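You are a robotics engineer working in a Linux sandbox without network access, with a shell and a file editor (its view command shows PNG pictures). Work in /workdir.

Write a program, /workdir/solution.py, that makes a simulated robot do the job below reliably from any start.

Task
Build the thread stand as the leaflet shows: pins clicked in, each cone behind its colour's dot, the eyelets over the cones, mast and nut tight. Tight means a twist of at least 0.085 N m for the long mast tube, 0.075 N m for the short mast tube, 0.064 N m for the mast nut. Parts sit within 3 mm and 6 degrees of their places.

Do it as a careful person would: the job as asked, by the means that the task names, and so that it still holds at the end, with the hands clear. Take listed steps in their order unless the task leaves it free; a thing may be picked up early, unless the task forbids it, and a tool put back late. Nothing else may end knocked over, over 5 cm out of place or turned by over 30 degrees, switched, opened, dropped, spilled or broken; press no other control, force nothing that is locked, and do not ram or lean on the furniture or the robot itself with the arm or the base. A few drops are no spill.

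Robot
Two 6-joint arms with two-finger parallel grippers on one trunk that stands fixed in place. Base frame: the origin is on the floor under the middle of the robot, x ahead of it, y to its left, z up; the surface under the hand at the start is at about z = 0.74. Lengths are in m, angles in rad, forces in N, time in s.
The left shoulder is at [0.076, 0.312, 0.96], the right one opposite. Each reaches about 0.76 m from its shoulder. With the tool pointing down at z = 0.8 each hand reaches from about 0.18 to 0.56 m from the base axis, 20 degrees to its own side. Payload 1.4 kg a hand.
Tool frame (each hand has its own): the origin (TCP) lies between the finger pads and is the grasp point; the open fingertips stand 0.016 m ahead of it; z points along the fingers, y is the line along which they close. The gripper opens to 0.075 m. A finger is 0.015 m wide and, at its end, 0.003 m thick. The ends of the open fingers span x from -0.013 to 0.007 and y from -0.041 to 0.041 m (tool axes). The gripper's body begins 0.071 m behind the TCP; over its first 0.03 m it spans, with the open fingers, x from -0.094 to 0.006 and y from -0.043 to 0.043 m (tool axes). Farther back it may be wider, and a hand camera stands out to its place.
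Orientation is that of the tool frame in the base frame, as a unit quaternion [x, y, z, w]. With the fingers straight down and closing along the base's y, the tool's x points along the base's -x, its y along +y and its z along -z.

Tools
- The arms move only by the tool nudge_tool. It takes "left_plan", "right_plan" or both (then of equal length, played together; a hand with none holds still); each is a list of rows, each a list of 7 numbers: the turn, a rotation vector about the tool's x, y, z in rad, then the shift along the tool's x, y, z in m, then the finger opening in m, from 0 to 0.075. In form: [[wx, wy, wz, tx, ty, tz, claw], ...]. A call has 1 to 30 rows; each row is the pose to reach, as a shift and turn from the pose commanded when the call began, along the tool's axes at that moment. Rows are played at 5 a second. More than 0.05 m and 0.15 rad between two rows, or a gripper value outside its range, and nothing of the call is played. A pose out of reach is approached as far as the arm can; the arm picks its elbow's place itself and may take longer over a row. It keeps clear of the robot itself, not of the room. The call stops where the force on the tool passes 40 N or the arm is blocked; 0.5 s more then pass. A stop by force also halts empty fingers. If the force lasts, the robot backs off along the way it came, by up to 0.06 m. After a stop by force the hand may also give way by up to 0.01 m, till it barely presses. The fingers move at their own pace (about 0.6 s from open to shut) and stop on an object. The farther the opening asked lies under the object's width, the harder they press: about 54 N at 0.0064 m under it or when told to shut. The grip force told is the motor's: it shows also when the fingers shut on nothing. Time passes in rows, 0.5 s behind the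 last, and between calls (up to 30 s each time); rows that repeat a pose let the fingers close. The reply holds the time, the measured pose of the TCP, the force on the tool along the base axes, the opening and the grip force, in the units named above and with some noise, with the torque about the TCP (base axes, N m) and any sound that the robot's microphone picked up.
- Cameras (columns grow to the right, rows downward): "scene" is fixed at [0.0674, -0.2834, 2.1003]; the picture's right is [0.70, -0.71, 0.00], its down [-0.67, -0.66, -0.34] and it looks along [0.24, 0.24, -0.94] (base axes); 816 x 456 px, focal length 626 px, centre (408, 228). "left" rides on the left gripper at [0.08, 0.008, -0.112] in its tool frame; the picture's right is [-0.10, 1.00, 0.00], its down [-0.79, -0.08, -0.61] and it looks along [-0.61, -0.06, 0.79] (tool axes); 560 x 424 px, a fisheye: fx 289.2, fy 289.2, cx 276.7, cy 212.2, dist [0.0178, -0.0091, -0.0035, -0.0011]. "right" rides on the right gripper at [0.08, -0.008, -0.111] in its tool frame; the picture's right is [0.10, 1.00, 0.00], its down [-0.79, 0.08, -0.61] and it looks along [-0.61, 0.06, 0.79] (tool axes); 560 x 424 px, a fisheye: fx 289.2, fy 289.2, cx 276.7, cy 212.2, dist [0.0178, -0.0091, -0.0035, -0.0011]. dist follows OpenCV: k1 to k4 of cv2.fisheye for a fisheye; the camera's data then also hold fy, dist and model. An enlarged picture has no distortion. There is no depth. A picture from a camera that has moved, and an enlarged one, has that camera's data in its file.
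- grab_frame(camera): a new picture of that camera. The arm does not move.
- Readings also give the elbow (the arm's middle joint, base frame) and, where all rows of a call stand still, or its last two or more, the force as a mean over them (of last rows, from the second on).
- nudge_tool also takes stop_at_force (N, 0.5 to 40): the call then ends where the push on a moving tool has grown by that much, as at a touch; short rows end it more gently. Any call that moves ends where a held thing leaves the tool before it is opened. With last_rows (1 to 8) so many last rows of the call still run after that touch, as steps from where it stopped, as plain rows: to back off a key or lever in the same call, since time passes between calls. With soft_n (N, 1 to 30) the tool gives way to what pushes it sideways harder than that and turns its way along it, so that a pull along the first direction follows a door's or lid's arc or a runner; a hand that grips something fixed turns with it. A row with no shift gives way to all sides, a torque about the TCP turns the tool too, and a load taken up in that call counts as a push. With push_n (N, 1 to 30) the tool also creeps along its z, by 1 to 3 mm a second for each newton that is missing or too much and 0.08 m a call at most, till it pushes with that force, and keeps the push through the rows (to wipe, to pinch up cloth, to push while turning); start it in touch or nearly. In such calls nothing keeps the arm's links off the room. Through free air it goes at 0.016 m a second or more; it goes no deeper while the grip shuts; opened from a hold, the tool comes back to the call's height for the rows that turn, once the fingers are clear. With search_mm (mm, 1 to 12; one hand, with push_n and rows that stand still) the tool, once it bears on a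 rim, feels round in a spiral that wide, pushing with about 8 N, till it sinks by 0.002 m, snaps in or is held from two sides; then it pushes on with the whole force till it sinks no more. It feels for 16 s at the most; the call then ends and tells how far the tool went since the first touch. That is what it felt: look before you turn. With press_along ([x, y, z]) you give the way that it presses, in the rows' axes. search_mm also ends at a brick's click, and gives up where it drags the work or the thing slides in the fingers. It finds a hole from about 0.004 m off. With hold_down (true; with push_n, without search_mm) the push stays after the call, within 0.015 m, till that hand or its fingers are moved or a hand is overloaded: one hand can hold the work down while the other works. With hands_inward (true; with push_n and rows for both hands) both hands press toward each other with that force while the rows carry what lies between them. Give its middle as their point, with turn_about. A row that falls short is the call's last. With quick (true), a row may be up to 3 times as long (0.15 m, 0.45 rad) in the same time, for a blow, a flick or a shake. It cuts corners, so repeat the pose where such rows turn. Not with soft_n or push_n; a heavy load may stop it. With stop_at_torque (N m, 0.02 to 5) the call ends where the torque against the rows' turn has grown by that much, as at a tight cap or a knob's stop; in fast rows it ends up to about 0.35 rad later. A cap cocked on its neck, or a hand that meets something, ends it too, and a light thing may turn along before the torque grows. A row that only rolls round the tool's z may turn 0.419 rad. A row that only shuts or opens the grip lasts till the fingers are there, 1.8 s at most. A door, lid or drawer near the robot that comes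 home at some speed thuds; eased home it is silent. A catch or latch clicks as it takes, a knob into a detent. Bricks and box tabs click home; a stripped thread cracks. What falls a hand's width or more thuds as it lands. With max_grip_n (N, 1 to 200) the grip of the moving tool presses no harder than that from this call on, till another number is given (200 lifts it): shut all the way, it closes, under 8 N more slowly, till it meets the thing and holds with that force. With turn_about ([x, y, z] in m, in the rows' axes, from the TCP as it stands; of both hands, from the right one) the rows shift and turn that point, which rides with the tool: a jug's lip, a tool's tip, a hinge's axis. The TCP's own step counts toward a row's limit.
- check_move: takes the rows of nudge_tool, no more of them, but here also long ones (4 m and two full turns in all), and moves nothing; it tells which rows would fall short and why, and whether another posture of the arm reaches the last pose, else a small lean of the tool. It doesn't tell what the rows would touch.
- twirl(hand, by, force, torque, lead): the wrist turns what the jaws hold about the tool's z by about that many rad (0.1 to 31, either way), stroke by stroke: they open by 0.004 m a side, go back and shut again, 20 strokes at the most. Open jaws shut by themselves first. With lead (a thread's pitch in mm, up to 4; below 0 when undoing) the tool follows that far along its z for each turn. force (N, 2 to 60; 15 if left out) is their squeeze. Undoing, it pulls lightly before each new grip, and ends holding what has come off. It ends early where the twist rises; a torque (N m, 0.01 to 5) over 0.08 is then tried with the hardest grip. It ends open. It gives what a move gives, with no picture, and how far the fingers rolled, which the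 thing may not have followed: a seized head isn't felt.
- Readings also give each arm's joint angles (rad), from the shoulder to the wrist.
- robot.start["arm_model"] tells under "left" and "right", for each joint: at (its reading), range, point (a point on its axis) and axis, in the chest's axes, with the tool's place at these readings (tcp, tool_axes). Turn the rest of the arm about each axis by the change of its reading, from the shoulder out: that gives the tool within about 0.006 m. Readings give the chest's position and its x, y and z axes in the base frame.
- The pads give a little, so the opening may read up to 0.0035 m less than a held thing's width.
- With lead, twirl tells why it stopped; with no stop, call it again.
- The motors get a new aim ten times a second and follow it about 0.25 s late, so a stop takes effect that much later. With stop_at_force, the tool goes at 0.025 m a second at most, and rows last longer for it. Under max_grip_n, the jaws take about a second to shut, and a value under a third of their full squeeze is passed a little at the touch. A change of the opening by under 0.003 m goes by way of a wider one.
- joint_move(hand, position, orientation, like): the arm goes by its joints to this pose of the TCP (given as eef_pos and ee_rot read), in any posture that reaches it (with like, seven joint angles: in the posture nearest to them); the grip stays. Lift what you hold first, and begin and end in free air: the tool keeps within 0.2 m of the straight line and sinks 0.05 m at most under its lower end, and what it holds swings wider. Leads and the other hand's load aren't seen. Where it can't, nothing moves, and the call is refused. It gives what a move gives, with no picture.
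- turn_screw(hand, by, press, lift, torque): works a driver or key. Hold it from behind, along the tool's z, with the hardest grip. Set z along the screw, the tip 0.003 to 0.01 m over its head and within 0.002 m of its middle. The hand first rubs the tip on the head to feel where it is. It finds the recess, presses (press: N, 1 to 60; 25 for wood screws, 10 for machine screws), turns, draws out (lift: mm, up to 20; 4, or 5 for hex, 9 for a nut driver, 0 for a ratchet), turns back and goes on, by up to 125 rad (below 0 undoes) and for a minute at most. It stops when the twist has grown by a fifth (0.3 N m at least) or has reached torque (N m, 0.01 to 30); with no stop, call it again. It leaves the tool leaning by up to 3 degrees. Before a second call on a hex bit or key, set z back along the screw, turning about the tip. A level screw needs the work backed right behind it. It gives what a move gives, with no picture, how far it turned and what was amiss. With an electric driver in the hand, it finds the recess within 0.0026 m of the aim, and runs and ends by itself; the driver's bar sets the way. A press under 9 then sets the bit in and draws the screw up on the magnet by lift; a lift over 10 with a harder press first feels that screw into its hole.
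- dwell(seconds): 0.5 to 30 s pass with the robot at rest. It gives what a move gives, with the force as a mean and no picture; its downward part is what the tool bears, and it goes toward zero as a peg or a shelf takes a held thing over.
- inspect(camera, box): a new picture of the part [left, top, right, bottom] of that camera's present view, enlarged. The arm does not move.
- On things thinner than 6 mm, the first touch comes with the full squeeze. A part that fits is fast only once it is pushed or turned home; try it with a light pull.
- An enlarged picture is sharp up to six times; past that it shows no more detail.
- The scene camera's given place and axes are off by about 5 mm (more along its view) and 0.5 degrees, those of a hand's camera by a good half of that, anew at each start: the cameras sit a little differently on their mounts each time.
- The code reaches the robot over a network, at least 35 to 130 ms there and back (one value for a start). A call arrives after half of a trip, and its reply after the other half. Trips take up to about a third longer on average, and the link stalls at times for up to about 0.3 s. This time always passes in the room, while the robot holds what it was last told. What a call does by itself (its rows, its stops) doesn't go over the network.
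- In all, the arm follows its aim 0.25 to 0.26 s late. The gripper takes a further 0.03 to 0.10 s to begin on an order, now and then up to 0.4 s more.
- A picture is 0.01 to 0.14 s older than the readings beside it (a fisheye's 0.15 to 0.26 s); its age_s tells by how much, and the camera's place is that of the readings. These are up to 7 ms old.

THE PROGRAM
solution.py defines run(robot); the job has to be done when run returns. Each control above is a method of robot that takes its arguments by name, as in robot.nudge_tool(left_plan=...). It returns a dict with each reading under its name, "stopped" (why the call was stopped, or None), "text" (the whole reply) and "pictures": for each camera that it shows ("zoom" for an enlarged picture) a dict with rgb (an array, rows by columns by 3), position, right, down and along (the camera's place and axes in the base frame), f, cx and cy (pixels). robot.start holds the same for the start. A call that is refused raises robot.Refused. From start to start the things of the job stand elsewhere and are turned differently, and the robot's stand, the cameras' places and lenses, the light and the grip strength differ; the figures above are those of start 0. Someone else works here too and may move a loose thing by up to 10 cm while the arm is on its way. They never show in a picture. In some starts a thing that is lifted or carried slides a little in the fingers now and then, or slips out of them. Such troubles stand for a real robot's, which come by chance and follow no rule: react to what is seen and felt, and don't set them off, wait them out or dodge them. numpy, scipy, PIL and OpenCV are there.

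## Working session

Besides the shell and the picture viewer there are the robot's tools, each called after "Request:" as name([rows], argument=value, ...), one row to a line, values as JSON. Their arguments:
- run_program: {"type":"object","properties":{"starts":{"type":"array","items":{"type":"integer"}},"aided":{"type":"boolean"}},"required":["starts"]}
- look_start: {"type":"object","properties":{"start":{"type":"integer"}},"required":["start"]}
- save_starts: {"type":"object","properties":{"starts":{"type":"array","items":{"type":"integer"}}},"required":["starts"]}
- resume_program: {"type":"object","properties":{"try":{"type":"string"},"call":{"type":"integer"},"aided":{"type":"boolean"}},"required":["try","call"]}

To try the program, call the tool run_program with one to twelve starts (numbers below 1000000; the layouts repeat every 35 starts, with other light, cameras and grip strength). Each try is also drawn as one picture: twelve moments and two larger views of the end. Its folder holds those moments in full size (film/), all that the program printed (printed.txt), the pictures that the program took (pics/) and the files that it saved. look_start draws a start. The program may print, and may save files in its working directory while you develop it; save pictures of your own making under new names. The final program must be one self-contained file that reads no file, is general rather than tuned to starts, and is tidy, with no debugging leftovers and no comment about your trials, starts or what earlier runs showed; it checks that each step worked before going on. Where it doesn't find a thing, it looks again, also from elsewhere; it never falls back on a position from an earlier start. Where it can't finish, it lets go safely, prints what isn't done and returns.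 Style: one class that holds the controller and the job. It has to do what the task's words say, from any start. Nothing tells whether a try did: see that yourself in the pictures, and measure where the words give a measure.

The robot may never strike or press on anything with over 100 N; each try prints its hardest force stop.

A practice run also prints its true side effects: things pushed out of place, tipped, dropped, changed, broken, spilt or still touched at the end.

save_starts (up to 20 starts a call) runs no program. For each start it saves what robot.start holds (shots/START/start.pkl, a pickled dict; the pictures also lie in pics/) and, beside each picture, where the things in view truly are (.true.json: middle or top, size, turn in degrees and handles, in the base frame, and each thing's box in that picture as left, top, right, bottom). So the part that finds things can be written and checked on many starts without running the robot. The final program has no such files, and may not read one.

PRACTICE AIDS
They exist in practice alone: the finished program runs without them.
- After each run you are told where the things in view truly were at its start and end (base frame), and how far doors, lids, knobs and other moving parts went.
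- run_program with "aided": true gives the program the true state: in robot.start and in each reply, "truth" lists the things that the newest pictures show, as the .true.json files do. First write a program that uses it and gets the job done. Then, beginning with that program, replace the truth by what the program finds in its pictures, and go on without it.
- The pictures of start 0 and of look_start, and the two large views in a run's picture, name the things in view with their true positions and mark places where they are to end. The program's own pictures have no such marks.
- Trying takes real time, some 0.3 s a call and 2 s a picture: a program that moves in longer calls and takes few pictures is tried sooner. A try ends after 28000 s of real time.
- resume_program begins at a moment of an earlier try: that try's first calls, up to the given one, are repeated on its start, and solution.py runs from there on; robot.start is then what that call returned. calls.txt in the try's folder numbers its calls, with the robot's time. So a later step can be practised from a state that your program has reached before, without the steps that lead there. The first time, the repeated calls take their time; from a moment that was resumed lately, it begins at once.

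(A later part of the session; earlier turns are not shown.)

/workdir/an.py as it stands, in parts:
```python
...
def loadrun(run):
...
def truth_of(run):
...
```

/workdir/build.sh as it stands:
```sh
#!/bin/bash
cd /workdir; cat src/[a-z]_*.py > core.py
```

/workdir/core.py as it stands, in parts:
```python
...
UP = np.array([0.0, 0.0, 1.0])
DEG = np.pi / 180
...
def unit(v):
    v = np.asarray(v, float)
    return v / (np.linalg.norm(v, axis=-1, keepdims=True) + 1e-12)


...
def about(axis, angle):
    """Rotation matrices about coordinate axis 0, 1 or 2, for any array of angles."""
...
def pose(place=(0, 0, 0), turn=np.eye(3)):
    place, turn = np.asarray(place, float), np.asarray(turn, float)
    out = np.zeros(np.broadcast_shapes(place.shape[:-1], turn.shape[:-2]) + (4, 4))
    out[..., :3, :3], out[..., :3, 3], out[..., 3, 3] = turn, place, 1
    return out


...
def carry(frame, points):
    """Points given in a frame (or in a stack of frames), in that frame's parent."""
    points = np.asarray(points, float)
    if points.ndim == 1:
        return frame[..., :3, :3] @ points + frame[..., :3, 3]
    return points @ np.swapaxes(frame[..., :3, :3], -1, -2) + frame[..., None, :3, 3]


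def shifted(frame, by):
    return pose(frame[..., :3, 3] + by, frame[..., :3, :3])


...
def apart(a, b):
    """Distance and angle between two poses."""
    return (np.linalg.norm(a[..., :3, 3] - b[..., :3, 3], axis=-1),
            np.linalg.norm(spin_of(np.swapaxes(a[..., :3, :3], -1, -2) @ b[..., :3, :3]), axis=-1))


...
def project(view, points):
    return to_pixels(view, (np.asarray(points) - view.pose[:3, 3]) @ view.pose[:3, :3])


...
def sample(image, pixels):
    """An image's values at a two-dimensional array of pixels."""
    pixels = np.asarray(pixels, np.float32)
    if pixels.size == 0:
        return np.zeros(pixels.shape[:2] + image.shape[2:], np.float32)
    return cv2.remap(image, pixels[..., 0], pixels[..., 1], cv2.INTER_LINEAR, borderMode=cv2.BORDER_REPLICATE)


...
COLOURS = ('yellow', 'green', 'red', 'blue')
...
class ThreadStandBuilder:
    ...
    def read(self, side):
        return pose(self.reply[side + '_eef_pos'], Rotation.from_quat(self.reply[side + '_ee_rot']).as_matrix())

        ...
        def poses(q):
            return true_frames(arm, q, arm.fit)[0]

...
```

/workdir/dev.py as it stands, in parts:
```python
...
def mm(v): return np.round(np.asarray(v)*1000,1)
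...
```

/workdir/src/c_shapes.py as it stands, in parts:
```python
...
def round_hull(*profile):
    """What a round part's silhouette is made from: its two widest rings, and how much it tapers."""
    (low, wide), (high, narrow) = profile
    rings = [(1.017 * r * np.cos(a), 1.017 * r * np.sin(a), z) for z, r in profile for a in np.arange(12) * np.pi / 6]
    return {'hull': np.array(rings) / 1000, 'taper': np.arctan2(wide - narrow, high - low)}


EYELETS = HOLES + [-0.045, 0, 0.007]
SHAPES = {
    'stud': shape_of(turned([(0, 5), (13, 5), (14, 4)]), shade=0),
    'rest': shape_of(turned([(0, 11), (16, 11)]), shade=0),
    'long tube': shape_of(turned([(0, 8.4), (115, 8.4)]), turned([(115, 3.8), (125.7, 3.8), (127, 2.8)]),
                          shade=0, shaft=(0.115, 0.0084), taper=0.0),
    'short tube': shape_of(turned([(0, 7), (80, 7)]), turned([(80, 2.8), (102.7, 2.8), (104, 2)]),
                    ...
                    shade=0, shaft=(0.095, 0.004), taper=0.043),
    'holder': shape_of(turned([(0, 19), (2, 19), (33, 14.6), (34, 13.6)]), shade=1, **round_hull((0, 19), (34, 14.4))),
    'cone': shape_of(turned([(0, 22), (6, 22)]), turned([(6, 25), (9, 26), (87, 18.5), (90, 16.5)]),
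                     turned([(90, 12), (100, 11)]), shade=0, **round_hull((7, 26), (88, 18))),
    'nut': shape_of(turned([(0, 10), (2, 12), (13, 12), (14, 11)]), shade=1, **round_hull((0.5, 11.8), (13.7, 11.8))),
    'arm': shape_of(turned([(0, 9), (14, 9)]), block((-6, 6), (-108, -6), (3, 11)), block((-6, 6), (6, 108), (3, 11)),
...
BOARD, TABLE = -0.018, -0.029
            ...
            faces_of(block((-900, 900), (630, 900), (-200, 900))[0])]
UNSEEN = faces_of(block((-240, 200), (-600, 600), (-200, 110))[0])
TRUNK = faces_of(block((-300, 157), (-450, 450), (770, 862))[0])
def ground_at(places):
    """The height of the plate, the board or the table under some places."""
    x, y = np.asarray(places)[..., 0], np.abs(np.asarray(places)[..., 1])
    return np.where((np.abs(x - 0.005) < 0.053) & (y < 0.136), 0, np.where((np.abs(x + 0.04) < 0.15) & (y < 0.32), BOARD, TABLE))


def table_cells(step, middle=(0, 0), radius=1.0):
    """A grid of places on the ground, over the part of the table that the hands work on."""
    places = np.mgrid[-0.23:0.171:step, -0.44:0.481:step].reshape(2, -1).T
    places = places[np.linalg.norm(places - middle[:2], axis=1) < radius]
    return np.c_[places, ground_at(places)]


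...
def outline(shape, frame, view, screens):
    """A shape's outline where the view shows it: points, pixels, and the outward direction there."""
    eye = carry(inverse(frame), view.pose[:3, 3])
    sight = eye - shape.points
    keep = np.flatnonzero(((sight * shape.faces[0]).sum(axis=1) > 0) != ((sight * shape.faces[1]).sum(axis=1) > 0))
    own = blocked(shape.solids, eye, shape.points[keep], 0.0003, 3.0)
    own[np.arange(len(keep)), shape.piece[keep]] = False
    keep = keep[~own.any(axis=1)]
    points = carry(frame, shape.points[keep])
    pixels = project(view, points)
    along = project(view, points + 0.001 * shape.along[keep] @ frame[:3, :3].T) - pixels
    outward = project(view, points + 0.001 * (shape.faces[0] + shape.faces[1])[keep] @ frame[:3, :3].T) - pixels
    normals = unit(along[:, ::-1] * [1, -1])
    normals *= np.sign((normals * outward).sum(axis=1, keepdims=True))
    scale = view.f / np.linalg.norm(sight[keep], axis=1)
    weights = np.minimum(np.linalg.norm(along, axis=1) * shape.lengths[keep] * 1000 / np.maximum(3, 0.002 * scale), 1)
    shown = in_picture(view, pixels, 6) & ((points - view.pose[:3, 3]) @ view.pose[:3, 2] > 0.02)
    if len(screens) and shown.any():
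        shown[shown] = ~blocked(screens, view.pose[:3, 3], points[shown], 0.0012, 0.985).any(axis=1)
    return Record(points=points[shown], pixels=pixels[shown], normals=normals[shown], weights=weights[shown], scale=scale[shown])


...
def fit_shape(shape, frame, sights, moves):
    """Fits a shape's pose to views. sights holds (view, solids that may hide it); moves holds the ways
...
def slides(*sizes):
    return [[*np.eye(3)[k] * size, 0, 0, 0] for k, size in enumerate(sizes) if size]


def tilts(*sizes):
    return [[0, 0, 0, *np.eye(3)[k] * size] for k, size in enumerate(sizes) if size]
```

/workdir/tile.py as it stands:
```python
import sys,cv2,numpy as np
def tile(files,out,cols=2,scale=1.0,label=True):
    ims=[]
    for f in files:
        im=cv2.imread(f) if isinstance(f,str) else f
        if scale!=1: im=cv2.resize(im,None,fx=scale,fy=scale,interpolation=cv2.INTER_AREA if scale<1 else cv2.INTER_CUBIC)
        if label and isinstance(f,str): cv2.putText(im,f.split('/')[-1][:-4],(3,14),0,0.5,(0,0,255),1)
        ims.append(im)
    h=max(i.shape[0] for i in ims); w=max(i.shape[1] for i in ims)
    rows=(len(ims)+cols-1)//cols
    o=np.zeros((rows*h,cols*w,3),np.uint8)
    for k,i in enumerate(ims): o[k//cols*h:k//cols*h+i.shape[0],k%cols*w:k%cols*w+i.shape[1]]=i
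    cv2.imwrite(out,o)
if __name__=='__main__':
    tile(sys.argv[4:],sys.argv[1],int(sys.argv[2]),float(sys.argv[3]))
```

View /tmp/o.png

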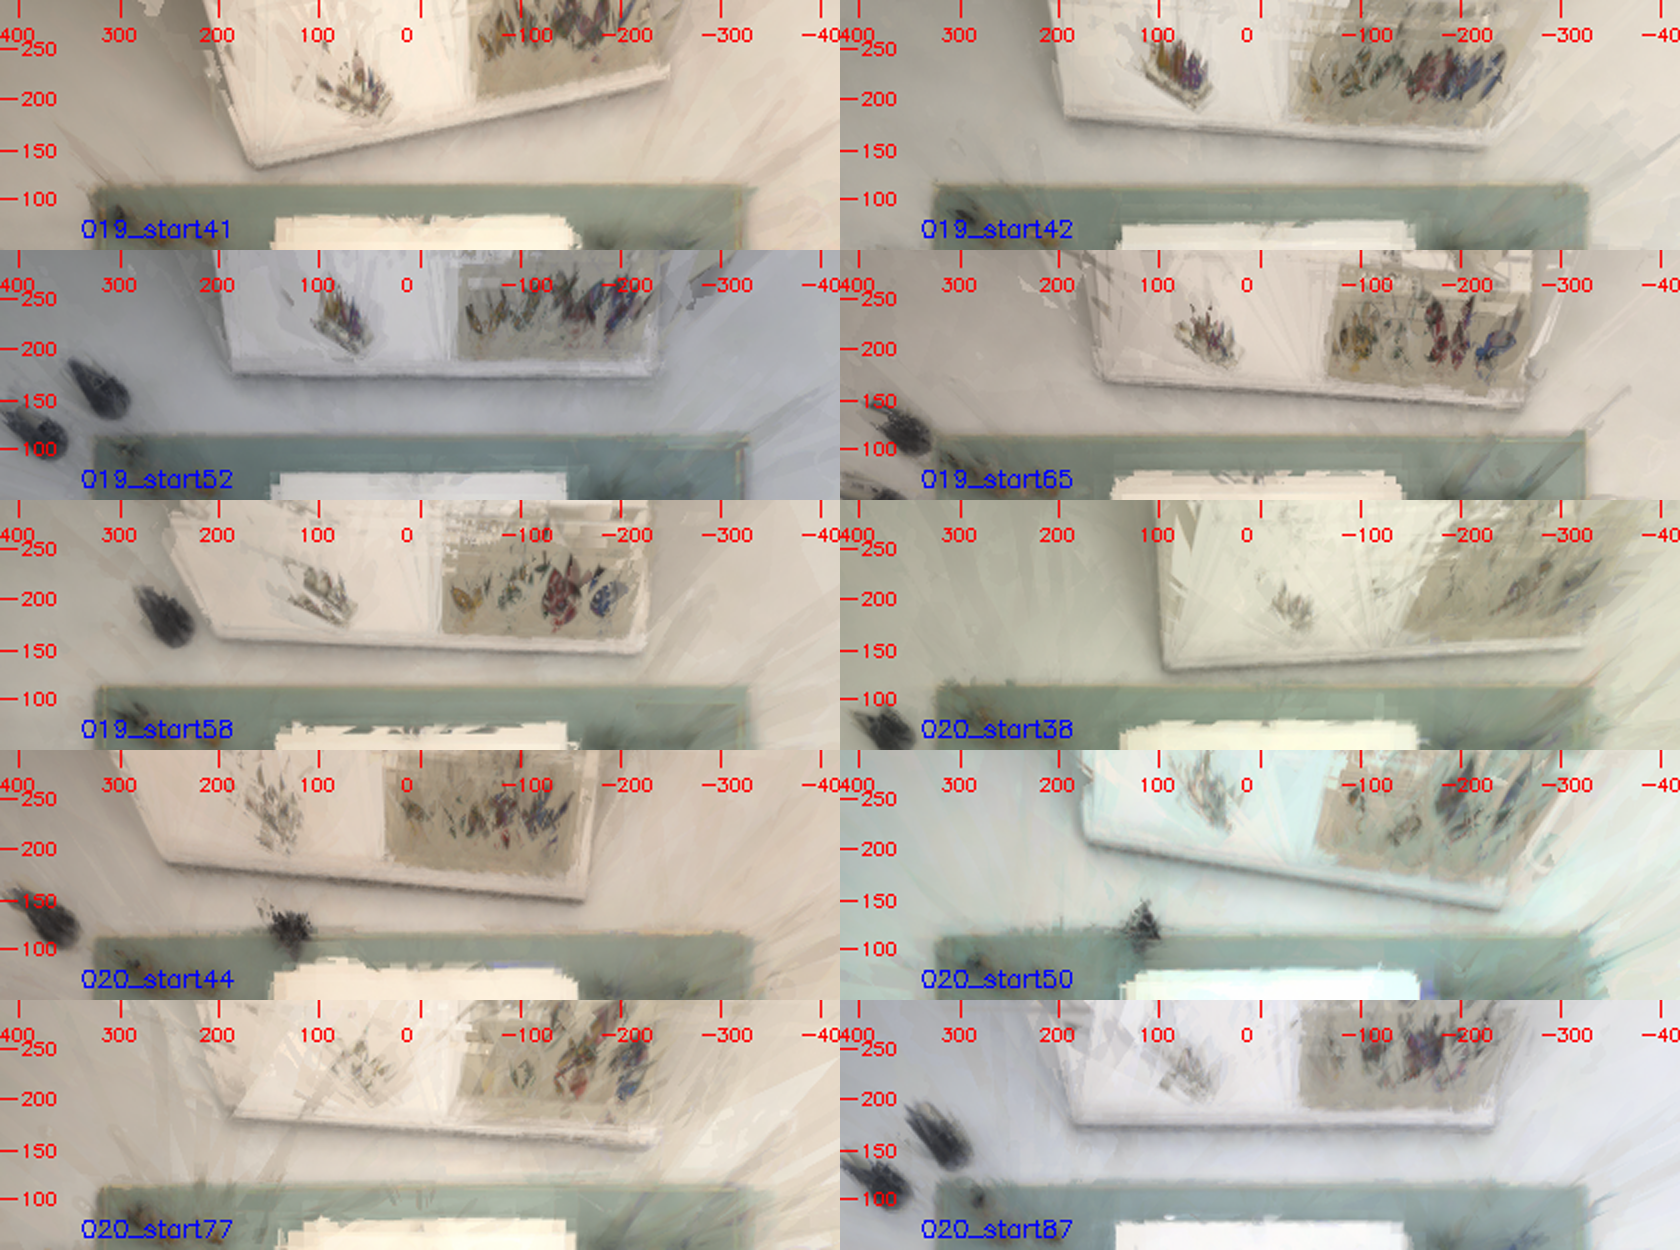

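```bash
cd /workdir && cat > src/d_finding.py <<'E'


# ---------------------------------------------------------------- finding parts in pictures

HUES = {'yellow': (0.22, -1.15), 'green': (-0.55, -0.48), 'red': (1.15, 0.0), 'blue': (-0.47, 0.36)}


def layer(view, name):
    """A map of a view: its lightness, its glints, the run of its edges, its dark things or those of a colour."""
    if name not in view.maps:
        light = np.log(cv2.GaussianBlur(view.rgb, (0, 0), 0.7) + 12)
        hue = light[..., ::2] - light[..., 1:2]
        if name == 'light':
            value = light.mean(axis=2)
        elif name == 'glint':
            specks = cv2.morphologyEx(light.mean(axis=2), cv2.MORPH_TOPHAT, cv2.getStructuringElement(cv2.MORPH_ELLIPSE, (9, 9)))
            value = cv2.GaussianBlur(cv2.dilate(np.tanh(specks / 0.2), np.ones((3, 3), np.uint8)), (0, 0), 1.0)
        elif name == 'grain':
            down, right = np.gradient(light, axis=(0, 1))
            moments = np.stack([right ** 2 - down ** 2, 2 * right * down, right ** 2 + down ** 2], axis=2).mean(axis=3)
            moments = cv2.GaussianBlur(moments, (0, 0), 1.2)
            value = moments[..., :2] / (moments[..., 2:] + 0.012 ** 2)
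        elif name == 'dark':
            value = -2 * light.max(axis=2) - 3 * np.maximum(np.linalg.norm(hue, axis=2) - 0.25, 0)
        else:
            share = hue @ [1, 1j] / complex(*HUES[name])
            value = np.clip(2.5 * (share.real - 1.5 * np.abs(share.imag)) - 0.5, 0, 1)
        view.maps[name] = np.float32(value)
    return view.maps[name]


def without(view, pieces):
    """A view with some convex pieces, given by their corners, left out of what it shows."""
    free = np.ones_like(view.free)
    for corners in pieces:
        corners = corners[(corners - view.pose[:3, 3]) @ view.pose[:3, 2] > 0.01]
        if len(corners) > 2:
            cv2.fillConvexPoly(free, cv2.convexHull(np.int32(np.rint(project(view, corners)))), 0)
    return Record(**{**vars(view), 'free': view.free * cv2.erode(free, np.ones((3, 3), np.uint8))})


def shown(view, points):
    """Whether a view shows these points near enough to tell anything about them."""
    sight = points - view.pose[:3, 3]
    free = sample(view.free, project(view, points).reshape(-1, 1, 2)).reshape(points.shape[:-1])
    return (free > 0.99) & (np.linalg.norm(sight, axis=-1) < 0.5) & (sight @ view.pose[:3, 2] > 0.04)


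def nearest_views(views, point, most):
    return sorted((view for view in views if shown(view, point[None])[0]), key=lambda view: np.linalg.norm(view.pose[:3, 3] - point))[:most]


def pooled(views, points, measure):
    """The mean of a measure over the views that show each point; a point seen seldom counts less."""
    total, count = np.zeros(len(points)), np.zeros(len(points))
    for view in views:
        rows = np.flatnonzero(shown(view, points))
        if len(rows):
            value, weight = measure(view, rows)
            weight = weight * np.minimum(0.3 / np.linalg.norm(points[rows] - view.pose[:3, 3], axis=1), 1.5)
            total[rows] += value * weight
            count[rows] += weight
    return total / (count + 0.4)


def circle(count, radius=1.0):
    angles = np.arange(count) * 2 * np.pi / count
    return radius * np.c_[np.cos(angles), np.sin(angles), 0 * angles]


def peaks(points, votes, spacing, least, most):
    """The numbers of the points with most votes, each some way off the ones before."""
    found, votes = [], votes.copy()
    while len(found) < most and votes.max(initial=0) > least:
        found.append(int(np.argmax(votes)))
        votes[np.linalg.norm((points - points[found[-1]])[:, :2], axis=1) < spacing] = 0
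    return found


def blob_votes(views, name, points, inner, outer):
    """How much each point looks like the middle of a dark or coloured blob whose size lies between two radii."""
    def measure(view, rows):
        middle = project(view, points[rows])[:, None]
        scale = view.f / np.linalg.norm(points[rows] - view.pose[:3, 3], axis=1)[:, None, None]
        within = sample(layer(view, name), middle + scale * circle(6, inner)[:, :2]).mean(axis=1)
        round_it = np.sort(sample(layer(view, name), middle + scale * circle(12, outer)[:, :2]), axis=1)[:, 7]
        return np.clip(within - round_it, 0, 1), 1
    return pooled(views, points, measure)


def rod_scores(shape, frames, views):
    """How well the two sides of a rod's shaft and the glint of its tip show, for each of many poses."""
    lines = carry(frames, np.linspace(0.017, shape.shaft[0] - 0.004, 7)[:, None] * UP)
    tips = carry(frames, (shape.height - 0.002) * UP)

    def sides(view, rows):
        pixels = project(view, lines[rows])
        run = pixels[:, -1] - pixels[:, 0]
        normal = unit(run[:, ::-1] * [1, -1])
        half = (shape.shaft[1] * view.f / np.linalg.norm(lines[rows] - view.pose[:3, 3], axis=2))[..., None] * normal[:, None]
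        double = np.c_[normal[:, 0] ** 2 - normal[:, 1] ** 2, 2 * normal[:, 0] * normal[:, 1]][:, None]
        one, two = ((sample(layer(view, 'grain'), pixels + sign * half) * double).sum(axis=2) for sign in (1, -1))
        free = sample(view.free, pixels)
        value = ((0.25 * (one + two) + 0.5 * np.minimum(one, two)) * free).sum(axis=1) / (free.sum(axis=1) + 1e-6)
        return np.maximum(value, 0), free.mean(axis=1) * np.minimum(np.linalg.norm(run, axis=1) / 30, 1)

    def tip(view, rows):
        return sample(layer(view, 'glint'), project(view, tips[rows, None]))[:, 0], 1

    return np.sqrt(pooled(views, lines[:, 3], sides) * pooled(views, tips, tip))


def silhouette_scores(shape, name, frames, views):
    """How well a round shape's silhouette parts something dark or coloured from the ground, for each of many poses."""
    corners = carry(frames, shape.hull)

    def measure(view, rows):
        pixels = project(view, corners[rows])
        hull = np.take_along_axis(pixels, (pixels @ circle(16)[:, :2].T).argmax(axis=1)[..., None], axis=1)
        sides = np.roll(hull, -1, axis=1) - hull
        rim = np.concatenate([hull + share * sides for share in (0.25, 0.75)], axis=1)
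        outward = np.tile(unit(sides[..., ::-1] * [1, -1]), (1, 2, 1))
        step = np.clip(0.0018 * view.f / np.linalg.norm(corners[rows, 0] - view.pose[:3, 3], axis=1), 1.6, 4)[:, None, None]
        beyond, within, deep = (sample(layer(view, name), places) for places in (
            rim + step * outward, rim - step * outward, 0.5 * (rim + pixels.mean(axis=1, keepdims=True))))
        lengths = np.tile(np.linalg.norm(sides, axis=2), (1, 2))
        weights = lengths * sample(view.free, rim + step * outward)
        value = 0.6 * np.tanh(1.5 * (within - beyond)) + 0.4 * np.tanh(1.5 * (deep - beyond))
        return (value * weights).sum(axis=1) / (weights.sum(axis=1) + 1e-6), weights.sum(axis=1) / lengths.sum(axis=1)
    return pooled(views, carry(frames, shape.middle), measure)


def bore_scores(shape, frames, views):
    """How well the dark bore shows in the end that faces the camera, for each of many poses."""
    def measure(view, rows):
        facing = (unit(view.pose[:3, 3] - frames[rows, :3, 3]) * frames[rows, :3, 2]).sum(axis=1)
        low, high = (np.vstack([circle(4, 0.4 * radius), circle(8, radius + 0.0014)]) + height * UP
                     for radius, height in zip(shape.bores, (0, shape.height)))
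        points = np.where(facing[:, None, None] > 0, carry(frames[rows], high), carry(frames[rows], low))
        light = sample(layer(view, 'light'), project(view, points))
        return np.tanh((np.sort(light[:, 4:], axis=1)[:, :5].mean(axis=1) - light[:, :4].mean(axis=1)) / 0.25), facing ** 2
    return pooled(views, carry(frames, shape.middle), measure)


def resting(shape, places, axes):
    """Poses of a round shape that touches the ground, its middle over some places and its axis along some ways."""
    places, axes = np.broadcast_arrays(places, unit(axes))
    across = unit(np.cross([0.01, 1, 0.013], axes))
    turns = np.stack([across, np.cross(axes, across), axes], axis=-1)
    frames = pose(places - turns @ shape.middle, turns)
    points = carry(frames, shape.cloud)
    return shifted(frames, (ground_at(points) - points[..., 2]).max(axis=-1)[..., None] * UP)


def improve(shape, score, place, axis, spread, lean):
    """Improves a resting pose by trying ever smaller changes of its place and of its axis."""
    random = np.random.default_rng(0)
    best = np.r_[place, axis]
    for size in (1, 0.6, 0.35, 0.2):
        tries = best + size * random.normal(size=(150, 6)) * [spread, spread, 0, lean, lean, lean]
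        best = tries[np.argsort(score(resting(shape, tries[:, :3], tries[:, 3:])))[-6:]].mean(axis=0)
    frame = resting(shape, best[:3], best[3:])
    return Record(frame=frame, score=score(frame[None])[0])


def blob_pose(shape, name, views, place):
    """The pose of a dark or coloured round part near a place: upright, unless another pose fits clearly better."""
    views = nearest_views(views, place, 6)

    def score(frames):
        return 0.75 * silhouette_scores(shape, name, frames, views) + 0.25 * bore_scores(shape, frames, views)

    standing = improve(shape, score, place, UP, 0.006, 0)
    places = carry(standing.frame, shape.middle) + np.random.default_rng(0).normal(size=(40, 3)) * 0.004
    axes = np.vstack([circle(count, np.sin(tilt)) + np.cos(tilt) * UP
                      for tilt, count in ((0.3, 8), (0.55, 8), (np.pi / 2 + shape.taper, 20), (np.pi, 1))])
    scores = score(resting(shape, places, axes[:, None]).reshape(-1, 4, 4)).reshape(len(axes), -1)
    other = max((improve(shape, score, places[scores[k].argmax()], axes[k], 0.002, 0.1) for k in np.argsort(-scores.max(axis=1))[:3]),
                key=lambda one: one.score)
    if other.frame[2, 2] > np.cos(10 * DEG) and np.ptp(ground_at(carry(standing.frame, shape.hull))) == 0:
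        return standing
    standing.other=other; other.other=standing
    return other if other.score > standing.score + 0.03 else standing


def find_blobs(kind, name, views, cells, most):
    """The likeliest poses of cones of a colour, or of dark holders or nuts."""
    shape = SHAPES[kind]
    radius, points = shape.corners[:, 0].max(), cells + 0.4 * shape.height * UP
    votes = blob_votes(views, name, points, 0.35 * radius, max(1.5 * radius, 0.6 * shape.height))
    return [blob_pose(shape, name, views, points[k]) for k in peaks(points, votes, 1.8 * radius, 0.35, most)]


def find_rods(kind, views, cells, most):
    """The likeliest poses of standing pins or tubes."""
    shape = SHAPES[kind]

    def score(frames):
        return rod_scores(shape, frames, views)

    return [improve(shape, score, cells[k], UP, 0.002, 0) for k in peaks(cells, score(pose(cells)), 0.015, 0.25, most)]


def find_arm(views, cells):
    """The likeliest poses of the guide arm, from the colours of its eyelets and the outline of its bar."""
    points, found = cells + 0.015 * UP, []
    spots_of = [points[peaks(points, blob_votes(views, colour, points, 0.004, 0.012), 0.02, 0.05, 4)] for colour in COLOURS]
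    for a, b in itertools.combinations(range(4), 2):
        for one, two in itertools.product(spots_of[a], spots_of[b]):
            scale = complex(*(two - one)[:2]) / complex(*(EYELETS[b] - EYELETS[a])[:2])
            turn = about(2, np.angle(scale))
            frame = pose((one + two - turn @ (EYELETS[a] + EYELETS[b])) / 2, turn)
            if abs(abs(scale) - 1) < 0.1 and all(max(np.divide(apart(frame, old.frame), (0.008, 0.1))) > 1 for old in found):
                fit = fit_shape(SHAPES['arm'], frame, [(view, []) for view in nearest_views(views, frame[:3, 3], 5)],
                                slides(0.003, 0.003, 0.005) + tilts(0, 0, 0.04))
                found.append(Record(frame=fit.frame, score=fit.share))
    return found


def find_leaflet(views):
    """The pose of the leaflet's lower edge, from the line of shadow under it; None where that does not show."""
    xs, ys = np.arange(0.1, 0.3, 0.002), np.arange(-0.42, 0.42, 0.004)
    points = np.stack(np.meshgrid(xs, ys, [TABLE]), axis=-1).reshape(-1, 3)

    def measure(view, rows):
        light = sample(layer(view, 'light'), project(view, points[rows, None] + np.outer([0, -0.009, 0.006], [1, 0, 0])))
        return np.clip((light[:, 1:].min(axis=1) - light[:, 0]) / 0.06, 0, 1), 1

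    shadow = np.float32(pooled(views, points, measure)).reshape(len(ys), len(xs))
    x, y, turn = np.mgrid[0.13:0.23:0.003, -0.16:0.16:0.008, -0.3:0.3:0.015].reshape(3, -1)
    frames = pose(np.c_[x, y, np.full(len(x), TABLE)], about(2, turn))
    edges = (carry(frames, np.outer(np.linspace(-0.21, 0.21, 50), [0, 1, 0]))[..., :2] - [xs[0], ys[0]]) / [0.002, 0.004]
    scores = np.concatenate([sample(shadow, some).mean(axis=1) for some in np.array_split(edges, 4)])
    print('leaflet',scores.max())
    return frames[scores.argmax()] if scores.max() > 0.25 else None
E
python - <<'E'
s=open('/workdir/src/c_shapes.py').read()
s=s.replace("shade=1, **round_hull((0, 19), (34, 14.4))","shade=1, bores=(0.0045, 0.0045), **round_hull((0, 19), (34, 14.4))")
s=s.replace("shade=0, **round_hull((7, 26), (88, 18))","shade=0, bores=(0.0195, 0.009), **round_hull((7, 26), (88, 18))")
s=s.replace("shade=1, **round_hull((0.5, 11.8)","shade=1, bores=(0.003, 0.003), **round_hull((0.5, 11.8)")
s=s.replace("UNSEEN =","LEAFLET = np.array([(x, y, z) for x, z in ((-5, 0), (152, 260), (200, 260), (200, 0)) for y in (-220, 220)], float)\nUNSEEN =")
open('/workdir/src/c_shapes.py','w').write(s)
E
./build.sh; cat > /tmp/q.py <<'E'
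import sys; sys.path.insert(0,'/workdir')
from an import *
SETS=['019_start%d'%n for n in (41,42,52,65,58)]+['020_start%d'%n for n in (38,44,50,77,87,63)]
def pieces(kind,F): return [carry(F,p) for p in SHAPES[kind].pieces]
if __name__=='__main__':
  for r in SETS:
    b,V,L=loadrun(r); T=truth_of(r); C=table_cells(0.005); t0=time.time(); print('==',r,end=' ')
    F=find_leaflet(V); print('   ',mm(F[:2,3]),'%.0f'%np.degrees(np.arctan2(F[1,0],F[0,0])),'%.1fs'%(time.time()-t0))
    known=[carry(F,LEAFLET/1000)]
    def show(kind,fs,n):
        global t0
        out=[]; fs.sort(key=lambda f:-f.score)
        for f in fs:
            c=carry(f.frame,SHAPES[kind].middle); t=min(T,key=lambda t:np.linalg.norm((t.centre-c)[:2])); d=np.linalg.norm((t.centre-c)[:2]); tl=np.degrees(np.arccos(min(1,f.frame[2,2])))
            out.append('%.2f'%f.score+(('[%.0fmm'%(d*1000)+(' t%.0f/%d'%(tl,t.tilt) if tl>1 or t.tilt else '')+(' o%.2f'%f.other.score if hasattr(f,'other') and kind=='holder' else '')+']') if d<0.015 and t.kind==kind else '(%s)'%t.kind if d<0.03 else ''))
        print('   %-10s %.1fs'%(kind,time.time()-t0),' '.join(out)); t0=time.time()
        for f in fs[:n]: known.extend(pieces(kind,f.frame))
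    W=lambda:[without(v,known) for v in V]
    w=W(); show('cone',sum((find_blobs('cone',c,w,C,1) for c in COLOURS),[]),4)
    show('holder',find_blobs('holder','dark',W(),C,7),4)
    show('nut',find_blobs('nut','dark',W(),C,3),1)
    show('arm',find_arm(W(),C[C[:,2]<-0.001]),1)
    for k,n in (('long tube',1),('short tube',1),('pin',4)): show(k,find_rods(k,W(),C,n+4),n)
E
python /tmp/q.py 2>&1 | head -100
```

```text
== 019_start41 leaflet 0.65865594
    [175. -48.] 12 1.0s
   cone       6.7s 0.66[3mm] 0.65[4mm] 0.61[3mm] 0.61[4mm]
   holder     4.6s 0.71[1mm] 0.70[2mm o0.55] 0.64[2mm t19/19 o0.57] 0.40(nut) 0.33(holder) 0.24 0.21
   nut        1.5s 0.28(short tube) 0.22 0.17
   arm        1.3s 0.79[1mm] 0.00(cone)
   long tube  2.5s 0.56[1mm] 0.35 0.33 0.32 0.31
   short tube 1.0s 0.59[3mm] 0.41(pin) 0.40(cone) 0.39(pin) 0.32
   pin        1.4s 0.67[3mm] 0.66[2mm] 0.66[3mm] 0.64[2mm] 0.46 0.39 0.36(cone) 0.32(cone)
== 019_start42 leaflet 0.65376776
    [166.   0.] -4 1.1s
   cone       7.2s 0.70[3mm] 0.65[2mm] 0.46[6mm] 0.43[3mm]
   holder     3.6s 0.72[1mm] 0.69[3mm o0.58] 0.66[2mm] 0.65[2mm t101/97 o0.48] 0.41(nut) 0.32 0.25
   nut        0.9s 0.66[3mm] 0.25(cone) 0.23(cone)
   arm        1.1s 0.84[0mm] 0.35(cone) 0.00(cone)
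   long tube  1.7s 0.50[1mm] 0.42(holder) 0.42(holder) 0.36 0.26
   short tube 0.6s 0.45 0.43[5mm] 0.35(pin) 0.33(pin) 0.33(holder)
   pin        0.9s 0.67[2mm] 0.62[3mm] 0.62[3mm] 0.58[3mm] 0.45 0.42(short tube) 0.40 0.39(short tube)
== 019_start52 leaflet 0.7387362
    [172. -24.] 0 0.7s
   cone       5.4s 0.69[3mm] 0.52[1mm] 0.43[2mm] 0.40[3mm]
   holder     3.6s 0.68[3mm] 0.64[1mm o0.54] 0.51[2mm t99/97 o0.40] 0.50[6mm t19/0 o0.35] 0.45[13mm] 0.34(nut) 0.18
   nut        0.9s 0.58[2mm t18/0] 0.16 0.14(cone)
   arm        2.4s 0.85[0mm] 0.15 0.13 0.12 0.12(cone) 0.00(cone)
   long tube  2.8s 0.59[1mm] 0.40 0.39 0.37 0.32
   short tube 1.0s 0.45[4mm] 0.39 0.37 0.37 0.35
   pin        1.3s 0.68[2mm] 0.61[2mm] 0.56[2mm] 0.56[2mm] 0.52 0.46 0.36 0.33
== 019_start65 leaflet 0.7292249
    [154. -56.] -4 0.9s
   cone       4.9s 0.68[1mm] 0.67[2mm] 0.66[3mm] 0.60[2mm]
   holder     3.2s 0.78[2mm] 0.71[1mm] 0.69[2mm] 0.57[6mm t25/0 o0.42] 0.35(nut) 0.27 0.25
   nut        0.9s 0.43[10mm t45/0] 0.26(cone) 0.25
   arm        1.2s 0.82[0mm] 0.12 0.00(cone) 0.00(cone)
   long tube  2.3s 0.58[4mm] 0.35 0.33 0.31 0.31
   short tube 1.0s 0.57[1mm] 0.50(short tube) 0.45(pin) 0.35(pin) 0.35
   pin        1.2s 0.70[3mm] 0.61[2mm] 0.58[2mm] 0.57[2mm] 0.45 0.44 0.40 0.40
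== 019_start58 leaflet 0.749615
    [151.  -8.] -2 0.8s
   cone       5.0s 0.62[2mm] 0.55[3mm] 0.37[14mm] 0.34[5mm t179/0]
   holder     3.9s 0.70[1mm] 0.66[0mm o0.58] 0.66[1mm] 0.64[2mm] 0.43(nut) 0.30 0.26
   nut        1.3s 0.65[2mm] 0.34(cone) 0.27(cone)
   arm        1.5s 0.85[0mm] 0.15 0.12 0.00(cone) 0.00(cone)
   long tube  2.5s 0.60[0mm] 0.40[14mm] 0.39 0.39 0.36
   short tube 0.8s 0.47(short tube) 0.42(long tube) 0.38 0.37 0.35[4mm]
   pin        1.0s 0.69[2mm] 0.63[2mm] 0.59[2mm] 0.57[3mm] 0.51(long tube) 0.41 0.35 0.34
== 020_start38 leaflet 0.7379636
    [ 139. -112.] 3 0.7s
   cone       5.9s 0.60[2mm] 0.59[3mm] 0.58[2mm] 0.29(cone)
   holder     4.8s 0.75[1mm t18/20 o0.42] 0.74[2mm o0.75] 0.68[2mm o0.61] 0.65[1mm o0.58] 0.40(nut) 0.37(cone) 0.28
   nut        1.9s 0.69[2mm] 0.44(cone) 0.32(holder)
   arm        1.8s 0.78[1mm] 0.20 0.15(long tube)
   long tube  2.1s 0.60[1mm] 0.43(long tube) 0.38(long tube) 0.37 0.35
   short tube 0.7s 0.48 0.46 0.43[13mm] 0.40(long tube) 0.38
   pin        1.0s 0.72[2mm] 0.66[3mm] 0.65[3mm] 0.58[2mm] 0.46(short tube) 0.42 0.42 0.34(cone)
== 020_start44 leaflet 0.7390711
    [166.  40.] -6 0.7s
   cone       5.1s 0.62[3mm] 0.58[4mm] 0.50[5mm] 0.36[3mm]
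   holder     4.7s 0.76[1mm t17/20 o0.50] 0.71[1mm o0.69] 0.69[1mm o0.57] 0.64[2mm o0.56] 0.64[6mm t19/0 o0.47] 0.41(nut) 0.24
   nut        1.9s 0.67[2mm] 0.32 0.30
   arm        1.1s 0.80[0mm] 0.16 0.00
   long tube  2.1s 0.64[3mm] 0.49[10mm] 0.34(cone) 0.28 0.27(cone)
   short tube 0.7s 0.66[2mm] 0.45 0.41(cone) 0.37(cone) 0.37(pin)
   pin        0.9s 0.75[3mm] 0.65[3mm] 0.64[3mm] 0.63[3mm] 0.43 0.41(cone) 0.34(cone) 0.31(pin)
== 020_start50 leaflet 0.73561007
    [172. -32.] -9 0.7s
   cone       6.0s 0.70[2mm] 0.59[3mm] 0.58[3mm] 0.41(cone)
   holder     4.6s 0.69[1mm t17/20 o0.53] 0.67[1mm o0.55] 0.63[1mm o0.60] 0.55[2mm t100/0 o0.48] 0.38(nut) 0.25 0.25
   nut        1.9s 0.72[2mm] 0.30(holder) 0.29
   arm        1.5s 0.77[1mm] 0.22 0.21 0.00(cone) 0.00(cone) 0.00
   long tube  2.3s 0.56[1mm] 0.37[13mm] 0.27(long tube) 0.27
   short tube 0.9s 0.48[2mm] 0.38(pin) 0.37 0.37[12mm] 0.34(pin)
   pin        1.3s 0.66[3mm] 0.63[3mm] 0.60[3mm] 0.55[3mm] 0.45(cone) 0.41(cone) 0.37(cone) 0.32[5mm]
== 020_start77 leaflet 0.5606358
    [166. -32.] -3 1.1s
   cone       6.6s 0.63[2mm] 0.62[3mm] 0.60[1mm] 0.48[1mm]
   holder     4.6s 0.73[1mm] 0.68[2mm o0.57] 0.64[2mm o0.51] 0.47[2mm t98/97 o0.39] 0.40(nut) 0.26 0.24(cone)
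   nut        2.4s 0.55[3mm] 0.55[3mm] 0.16
   arm        1.3s 0.75[1mm] 0.00(cone)
   long tube  2.4s 0.57[2mm] 0.47[12mm] 0.36 0.32 0.32
   short tube 1.0s 0.58[1mm] 0.57 0.47 0.44 0.38
   pin        1.3s 0.66[3mm] 0.66[2mm] 0.64 0.64[3mm] 0.62[2mm] 0.56 0.49 0.47
== 020_start87 leaflet 0.66659373
    [172. -24.] -1 1.1s
   cone       7.7s 0.64[3mm] 0.62[3mm] 0.59[3mm] 0.58[2mm]
   holder     4.9s 0.70[2mm] 0.70[2mm] 0.69[2mm] 0.46(nut) 0.44[10mm] 0.44[6mm t42/97 o0.35] 0.24
   nut        2.5s 0.33(holder) 0.27(pin) 0.26
   arm        1.8s 0.73[0mm] 0.15
   long tube  2.8s 0.53[0mm] 0.41[11mm] 0.41 0.36(cone) 0.33
   short tube 1.4s 0.46[3mm] 0.34(cone) 0.31(pin) 0.30(pin) 0.21
   pin        1.8s 0.64[4mm] 0.61[4mm] 0.61[3mm] 0.58[3mm] 0.32 0.31 0.25 0.25
== 020_start63 leaflet 0.62055516
    [136. -80.] 2 1.0s
   cone       7.4s 0.65[3mm] 0.59[2mm] 0.58[3mm] 0.57[3mm]
   holder     5.4s 0.72[1mm] 0.72[1mm t13/18 o0.61] 0.72[1mm o0.61] 0.64[1mm t24/28 o0.41] 0.44(nut) 0.23 0.23
   nut        2.7s 0.61[2mm] 0.41(nut) 0.33
   arm        1.3s 0.81[1mm]
   long tube  3.6s 0.54[1mm] 0.41(cone) 0.39(cone) 0.32(cone) 0.25
   short tube 1.3s 0.63[3mm] 0.41 0.33(short tube) 0.32(pin) 0.00(cone)
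   pin        1.2s 0.72[2mm] 0.68[2mm] 0.68[2mm] 0.60[2mm] 0.29 0.28 0.28 0.27
```

```bash
cd /workdir && python - <<'E'
s=open('/workdir/src/d_finding.py').read()
old=s[s.index('def pooled'):s.index('def circle')]
new='''def pooled(views, points, measure):
    """The mean of a measure over the views that show each point. What only one view speaks for counts little."""
    values, weights = np.zeros((2, len(views) + 1, len(points)))
    for k, view in enumerate(views):
        rows = np.flatnonzero(shown(view, points))
        if len(rows):
            values[k, rows], weights[k, rows] = measure(view, rows)
            weights[k] *= np.minimum(0.3 / np.linalg.norm(points - view.pose[:3, 3], axis=1), 1.5)
    weights[(values * weights).argmax(axis=0), np.arange(len(points))] *= 0.3
    return (values * weights).sum(axis=0) / (weights.sum(axis=0) + 0.3)


'''
s=s.replace(old,new)
old=s[s.index('def without'):s.index('def shown')]
new='''def without(view, pieces, before=None):
    """A view with some convex pieces, given by their corners, left out of what it shows; or only those before a point."""
    free, eye = np.ones_like(view.free), view.pose[:3, 3]
    for corners in pieces:
        corners = corners[(corners - eye) @ view.pose[:3, 2] > 0.01]
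        if len(corners) > 2 and (before is None or np.linalg.norm((corners.mean(axis=0) - eye)[:2]) < np.linalg.norm((before - eye)[:2])):
            cv2.fillConvexPoly(free, cv2.convexHull(np.int32(np.rint(project(view, corners)))), 0)
    return Record(**{**vars(view), 'free': view.free * cv2.erode(free, np.ones((3, 3), np.uint8))})


'''
s=s.replace(old,new)
old=s[s.index('def find_blobs'):s.index('def find_arm')]
new='''def find_blobs(kind, name, views, cells, known, most):
    """The likeliest poses of cones of a colour, or of dark holders or nuts."""
    shape = SHAPES[kind]
    radius, points = shape.corners[:, 0].max(), cells + 0.4 * shape.height * UP
    votes = blob_votes([without(view, known) for view in views], name, points, 0.35 * radius, max(1.5 * radius, 0.6 * shape.height))
    return [blob_pose(shape, name, [without(view, known, points[k]) for view in nearest_views(views, points[k], 8)], points[k])
            for k in peaks(points, votes, 1.8 * radius, 0.3, most)]


def find_rods(kind, views, cells, known, most):
    """The likeliest poses of standing pins or tubes."""
    shape, found = SHAPES[kind], []
    for k in peaks(cells, rod_scores(shape, pose(cells), [without(view, known) for view in views]), 0.012, 0.2, most):
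        near = [without(view, known, cells[k]) for view in nearest_views(views, cells[k] + shape.middle, 8)]
        found.append(improve(shape, lambda frames: rod_scores(shape, frames, near), cells[k], UP, 0.003, 0))
        f=found[-1]; f.share=fit_shape(shape,f.frame,[(v,[]) for v in near],slides(0.001,0.001,0.001)).share
    return found


'''
s=s.replace(old,new)
s=s.replace("    views = nearest_views(views, place, 6)\n\n","")
open('/workdir/src/d_finding.py','w').write(s)
s=open('/workdir/src/c_shapes.py').read()
s=s.replace("    if len(screens) and shown.any():","    if hasattr(view, 'free'):\n        shown &= sample(view.free, pixels[None])[0] > 0.99\n    if len(screens) and shown.any():")
open('/workdir/src/c_shapes.py','w').write(s)
s=open('/tmp/q.py').read()
s=s.replace("w=W(); show('cone',sum((find_blobs('cone',c,w,C,1) for c in COLOURS),[]),4)","""first={c:find_blobs('cone',c,V,C,known,1)[0] for c in COLOURS}
    show('cone',[max(find_blobs('cone',c,V,C[np.linalg.norm((C-first[c].frame[:3,3])[:,:2],axis=1)<0.06],known+[p for d in COLOURS if d!=c for p in pieces('cone',first[d].frame)],1),key=lambda f:f.score) for c in COLOURS],4)""")
s=s.replace("'dark',W(),C,","'dark',V,C,known,").replace("find_rods(k,W(),C,","find_rods(k,V,C,known,")
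s=s.replace("out.append('%.2f'%f.score+","out.append('%.2f'%f.score+('/%.2f'%f.share if hasattr(f,'share') else '')+")
s=s.replace("for f in fs[:n]: known.extend","""kept=[]
        for f in fs:
            if len(kept)<n and all(np.linalg.norm((f.frame-g.frame)[:2,3])>0.02 for g in kept): kept.append(f)
        for f in kept: known.extend""")
s=s.replace("show('arm',find_arm(W(),C[C[:,2]<-0.001]),1)","pass").replace("for r in SETS:","for r in SETS[int(sys.argv[1])::2]:")
open('/tmp/q.py','w').write(s)
E
sed -i "/print('leaflet'/d" src/d_finding.py; ./build.sh; (OMP_NUM_THREADS=1 python /tmp/q.py 0 > /tmp/q0.txt 2>&1 &  OMP_NUM_THREADS=1 python /tmp/q.py 1 > /tmp/q1.txt 2>&1; wait); cat /tmp/q0.txt /tmp/q1.txt | cut -c1-190
```

```text
== 019_start41     [175. -48.] 12 1.0s
   cone       12.1s 0.70[3mm] 0.66[3mm] 0.62[4mm] 0.62[4mm]
   holder     4.8s 0.70[2mm o0.54] 0.67[1mm] 0.64[2mm t18/19 o0.55] 0.38 0.32(nut) 0.28(cone) 0.27(holder)
   nut        2.1s 0.68[1mm] 0.27(long tube) 0.27(short tube)
   long tube  2.7s 0.57/0.61[2mm] 0.30/0.15(cone) 0.22/0.26 0.19/0.19 0.14/0.15
   short tube 1.6s 0.51/0.69[2mm] 0.37/0.40(pin) 0.28/0.21(cone) 0.28/0.40(pin) 0.18/0.19
   pin        1.9s 0.70/0.56[3mm] 0.67/0.54[2mm] 0.66/0.55[2mm] 0.65/0.55[3mm] 0.63/0.50[3mm] 0.44/0.40 0.36/0.23(cone) 0.25/0.20
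== 019_start52     [172. -24.] 0 0.7s
   cone       9.0s 0.59[2mm] 0.57[2mm] 0.39[1mm] 0.37[3mm]
   holder     3.7s 0.67[3mm] 0.66[1mm o0.56] 0.51[8mm t20/0 o0.29] 0.49[2mm t98/97 o0.39] 0.43[13mm] 0.35 0.31(nut)
   nut        1.4s 0.53[2mm t18/0] 0.37(cone) 0.37(cone)
   long tube  2.2s 0.58/0.61[0mm] 0.26/0.24 0.26/0.25 0.20/0.18 0.16/0.20
   short tube 1.3s 0.36/0.65[4mm] 0.30/0.40(pin) 0.23/0.20 0.22/0.41(pin) 0.20/0.23
   pin        1.9s 0.68/0.49[2mm] 0.59/0.48[2mm] 0.56/0.45[2mm] 0.52/0.47[3mm] 0.26/0.20 0.25/0.18 0.25/0.25 0.24/0.18
== 019_start58     [151.  -8.] -2 0.7s
   cone       10.0s 0.57[2mm] 0.47[3mm] 0.32[10mm t101/0] 0.29[10mm t27/0]
   holder     6.1s 0.70[1mm o0.54] 0.67[1mm o0.56] 0.64[1mm] 0.63[0mm o0.56] 0.35(nut) 0.32 0.25
   nut        2.2s 0.66[2mm] 0.32(cone) 0.28(cone)
   long tube  3.9s 0.58/0.64[1mm] 0.38/0.64[8mm] 0.25/0.22 0.22/0.25 0.16/0.20
   short tube 1.8s 0.44/0.37(short tube) 0.30/0.66[4mm] 0.21/0.48[14mm] 0.17/0.19 0.16/0.20
   pin        2.8s 0.70/0.57[2mm] 0.60/0.57[2mm] 0.58/0.52[2mm] 0.54/0.57[3mm] 0.37/0.21 0.34/0.26 0.21/0.24(cone) 0.10/0.25
== 020_start44     [166.  40.] -6 1.0s
   cone       13.6s 0.64[3mm] 0.61[4mm] 0.52[5mm] 0.42[4mm]
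   holder     6.9s 0.74[1mm t18/20 o0.51] 0.68[1mm o0.55] 0.65[2mm o0.61] 0.65[5mm t12/0 o0.48] 0.64[2mm o0.58] 0.41(nut) 0.33
   nut        2.8s 0.68[2mm] 0.30 0.29
   long tube  4.5s 0.62/0.60[3mm] 0.39/0.35[7mm] 0.27/0.23 0.23/0.21(cone) 0.22/0.24
   short tube 2.1s 0.62/0.65[1mm] 0.33/0.17(cone) 0.28/0.20(cone) 0.27/0.45(pin) 0.22/0.19(cone)
   pin        2.5s 0.68/0.64[3mm] 0.65/0.61[3mm] 0.60/0.54[3mm] 0.60/0.52[3mm] 0.33/0.30(cone) 0.27/0.20(cone) 0.27/0.25 0.17/0.42(pin)
== 020_start77     [166. -32.] -3 1.3s
   cone       11.8s 0.63[3mm] 0.63[2mm] 0.60[2mm] 0.46[2mm]
   holder     6.0s 0.75[1mm] 0.67[2mm o0.57] 0.62[2mm o0.50] 0.40[11mm t179/97 o0.34] 0.34 0.34 0.32(nut)
   nut        3.2s 0.52[3mm] 0.38(cone) 0.29(short tube)
   long tube  4.0s 0.64/0.61[1mm] 0.49/0.36(long tube) 0.28/0.19 0.06/0.16 0.00/0.17
   short tube 2.0s 0.54/0.65[1mm] 0.48/0.31 0.35/0.26 0.16/0.18 0.03/0.08
   pin        2.3s 0.70/0.65[2mm] 0.67/0.52[3mm] 0.60/0.53[1mm] 0.59/0.58[3mm] 0.35/0.33 0.33/0.50 0.12/0.71 0.00/0.43
== 020_start63     [136. -72.] 2 1.2s
   cone       16.0s 0.71[3mm] 0.70[3mm] 0.58[3mm] 0.56[3mm]
   holder     8.4s 0.73[1mm t13/18 o0.62] 0.73[1mm] 0.70[1mm o0.60] 0.62[1mm t23/28 o0.38] 0.36(nut) 0.35 0.26(cone)
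   nut        3.7s 0.65[2mm] 0.34[9mm t90/0] 0.33(cone)
   long tube  4.6s 0.54/0.57[3mm] 0.38/0.23(cone) 0.26/0.21(cone) 0.26/0.25 0.21/0.25
   short tube 2.3s 0.52/0.62[0mm] 0.30/0.30(short tube) 0.28/0.41(pin) 0.25/0.18 0.22/0.26
   pin        3.4s 0.69/0.67[2mm] 0.67/0.59[3mm] 0.67/0.60[2mm] 0.61/0.60[2mm] 0.61/0.60[2mm] 0.26/0.20 0.17/0.20 0.14/0.18
== 019_start42     [166.   0.] -4 0.8s
   cone       11.2s 0.67[2mm] 0.65[2mm] 0.55[3mm] 0.39[3mm]
   holder     5.0s 0.73[1mm] 0.68[3mm o0.58] 0.66[2mm t101/97 o0.48] 0.66[1mm] 0.41 0.39(nut) 0.29(cone)
   nut        2.3s 0.63[3mm] 0.40(cone) 0.25(long tube)
   long tube  2.5s 0.47/0.61[1mm] 0.23/0.18 0.22/0.14 0.20/0.12 0.00/0.12
   short tube 1.4s 0.35/0.61[5mm] 0.33/0.37(pin) 0.30/0.39(pin) 0.27/0.37(pin) 0.26/0.44(pin)
   pin        1.9s 0.66/0.55[3mm] 0.61/0.53[3mm] 0.61/0.53[3mm] 0.60/0.49[3mm] 0.56/0.56[4mm] 0.28/0.24(cone) 0.28/0.24 0.14/0.20
== 019_start65     [154. -56.] -4 0.7s
   cone       8.2s 0.70[1mm] 0.67[2mm] 0.65[3mm] 0.64[2mm]
   holder     4.0s 0.72[1mm] 0.69[2mm] 0.55[6mm t27/0 o0.40] 0.50[10mm o0.53] 0.38 0.33 0.30(nut)
   nut        1.6s 0.44(holder) 0.40(cone) 0.34[7mm t97/0]
   long tube  2.3s 0.60/0.62[2mm] 0.52/0.62[3mm] 0.28/0.20 0.25/0.26 0.23/0.14
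   short tube 1.4s 0.54/0.63[1mm] 0.48/0.37(short tube) 0.39/0.45(pin) 0.34/0.43(pin) 0.33/0.43(pin)
   pin        2.1s 0.64/0.64[2mm] 0.63/0.58[2mm] 0.61/0.60[2mm] 0.55/0.56[2mm] 0.28/0.16 0.28/0.21 0.27/0.19 0.24/0.16
== 020_start38     [ 139. -112.] 3 0.7s
   cone       11.2s 0.71[3mm] 0.67[3mm] 0.63[3mm] 0.61[2mm]
   holder     8.0s 0.76[1mm t18/20 o0.44] 0.74[2mm o0.64] 0.70[1mm o0.60] 0.69[2mm o0.61] 0.35(nut) 0.25 0.22
   nut        3.5s 0.69[2mm] 0.54(holder) 0.25
   long tube  5.2s 0.57/0.59[1mm] 0.27/0.31(long tube) 0.22/0.31(long tube) 0.21/0.28 0.18/0.29
   short tube 2.6s 0.42/0.43(pin) 0.38/0.34[14mm] 0.34/0.23(cone) 0.19/0.21 0.15/0.29
   pin        3.2s 0.72/0.51[2mm] 0.67/0.52[3mm] 0.56/0.55[2mm] 0.46/0.38(short tube) 0.34/0.25(cone) 0.25/0.29 0.22/0.33 0.21/0.29
== 020_start50     [172. -32.] -9 1.0s
   cone       12.8s 0.73[2mm] 0.62[3mm] 0.60[2mm] 0.55[12mm t17/0]
   holder     6.9s 0.67[1mm o0.57] 0.67[1mm t17/20 o0.47] 0.65[1mm o0.61] 0.54[2mm t101/0 o0.47] 0.37(cone) 0.35(nut) 0.34(cone)
   nut        3.5s 0.70[1mm] 0.41 0.26
   long tube  4.6s 0.64/0.65[2mm] 0.23/0.29(long tube) 0.21/0.30[10mm] 0.20/0.27(long tube)
   short tube 2.5s 0.42/0.59[2mm] 0.33/0.39(pin) 0.26/0.40(pin) 0.25/0.36[8mm] 0.11/0.28(long tube)
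   pin        3.0s 0.62/0.59[3mm] 0.61/0.50[3mm] 0.56/0.49[2mm] 0.53/0.62[4mm] 0.27/0.21 0.25/0.21 0.17/0.20(cone) 0.13/0.19(cone)
== 020_start87     [172. -24.] 0 0.9s
   cone       14.6s 0.67[3mm] 0.65[3mm] 0.61[3mm] 0.60[3mm]
   holder     6.3s 0.69[2mm o0.61] 0.68[2mm o0.56] 0.68[3mm o0.56] 0.42[10mm t98/0 o0.28] 0.37[9mm t102/97 o0.33] 0.37(nut) 0.34
   nut        4.0s 0.63[3mm] 0.29 0.17(pin)
   long tube  4.9s 0.50/0.59[3mm] 0.23/0.21 0.22/0.29(long tube) 0.20/0.19(cone) 0.13/0.17
   short tube 3.0s 0.47/0.61[3mm] 0.31/0.25(cone) 0.30/0.40(pin) 0.29/0.38[8mm] 0.25/0.41(pin)
   pin        3.6s 0.65/0.57[3mm] 0.64/0.59[4mm] 0.60/0.58[4mm] 0.58/0.52[3mm] 0.34/0.30(cone) 0.23/0.17 0.16/0.23 0.15/0.27
```

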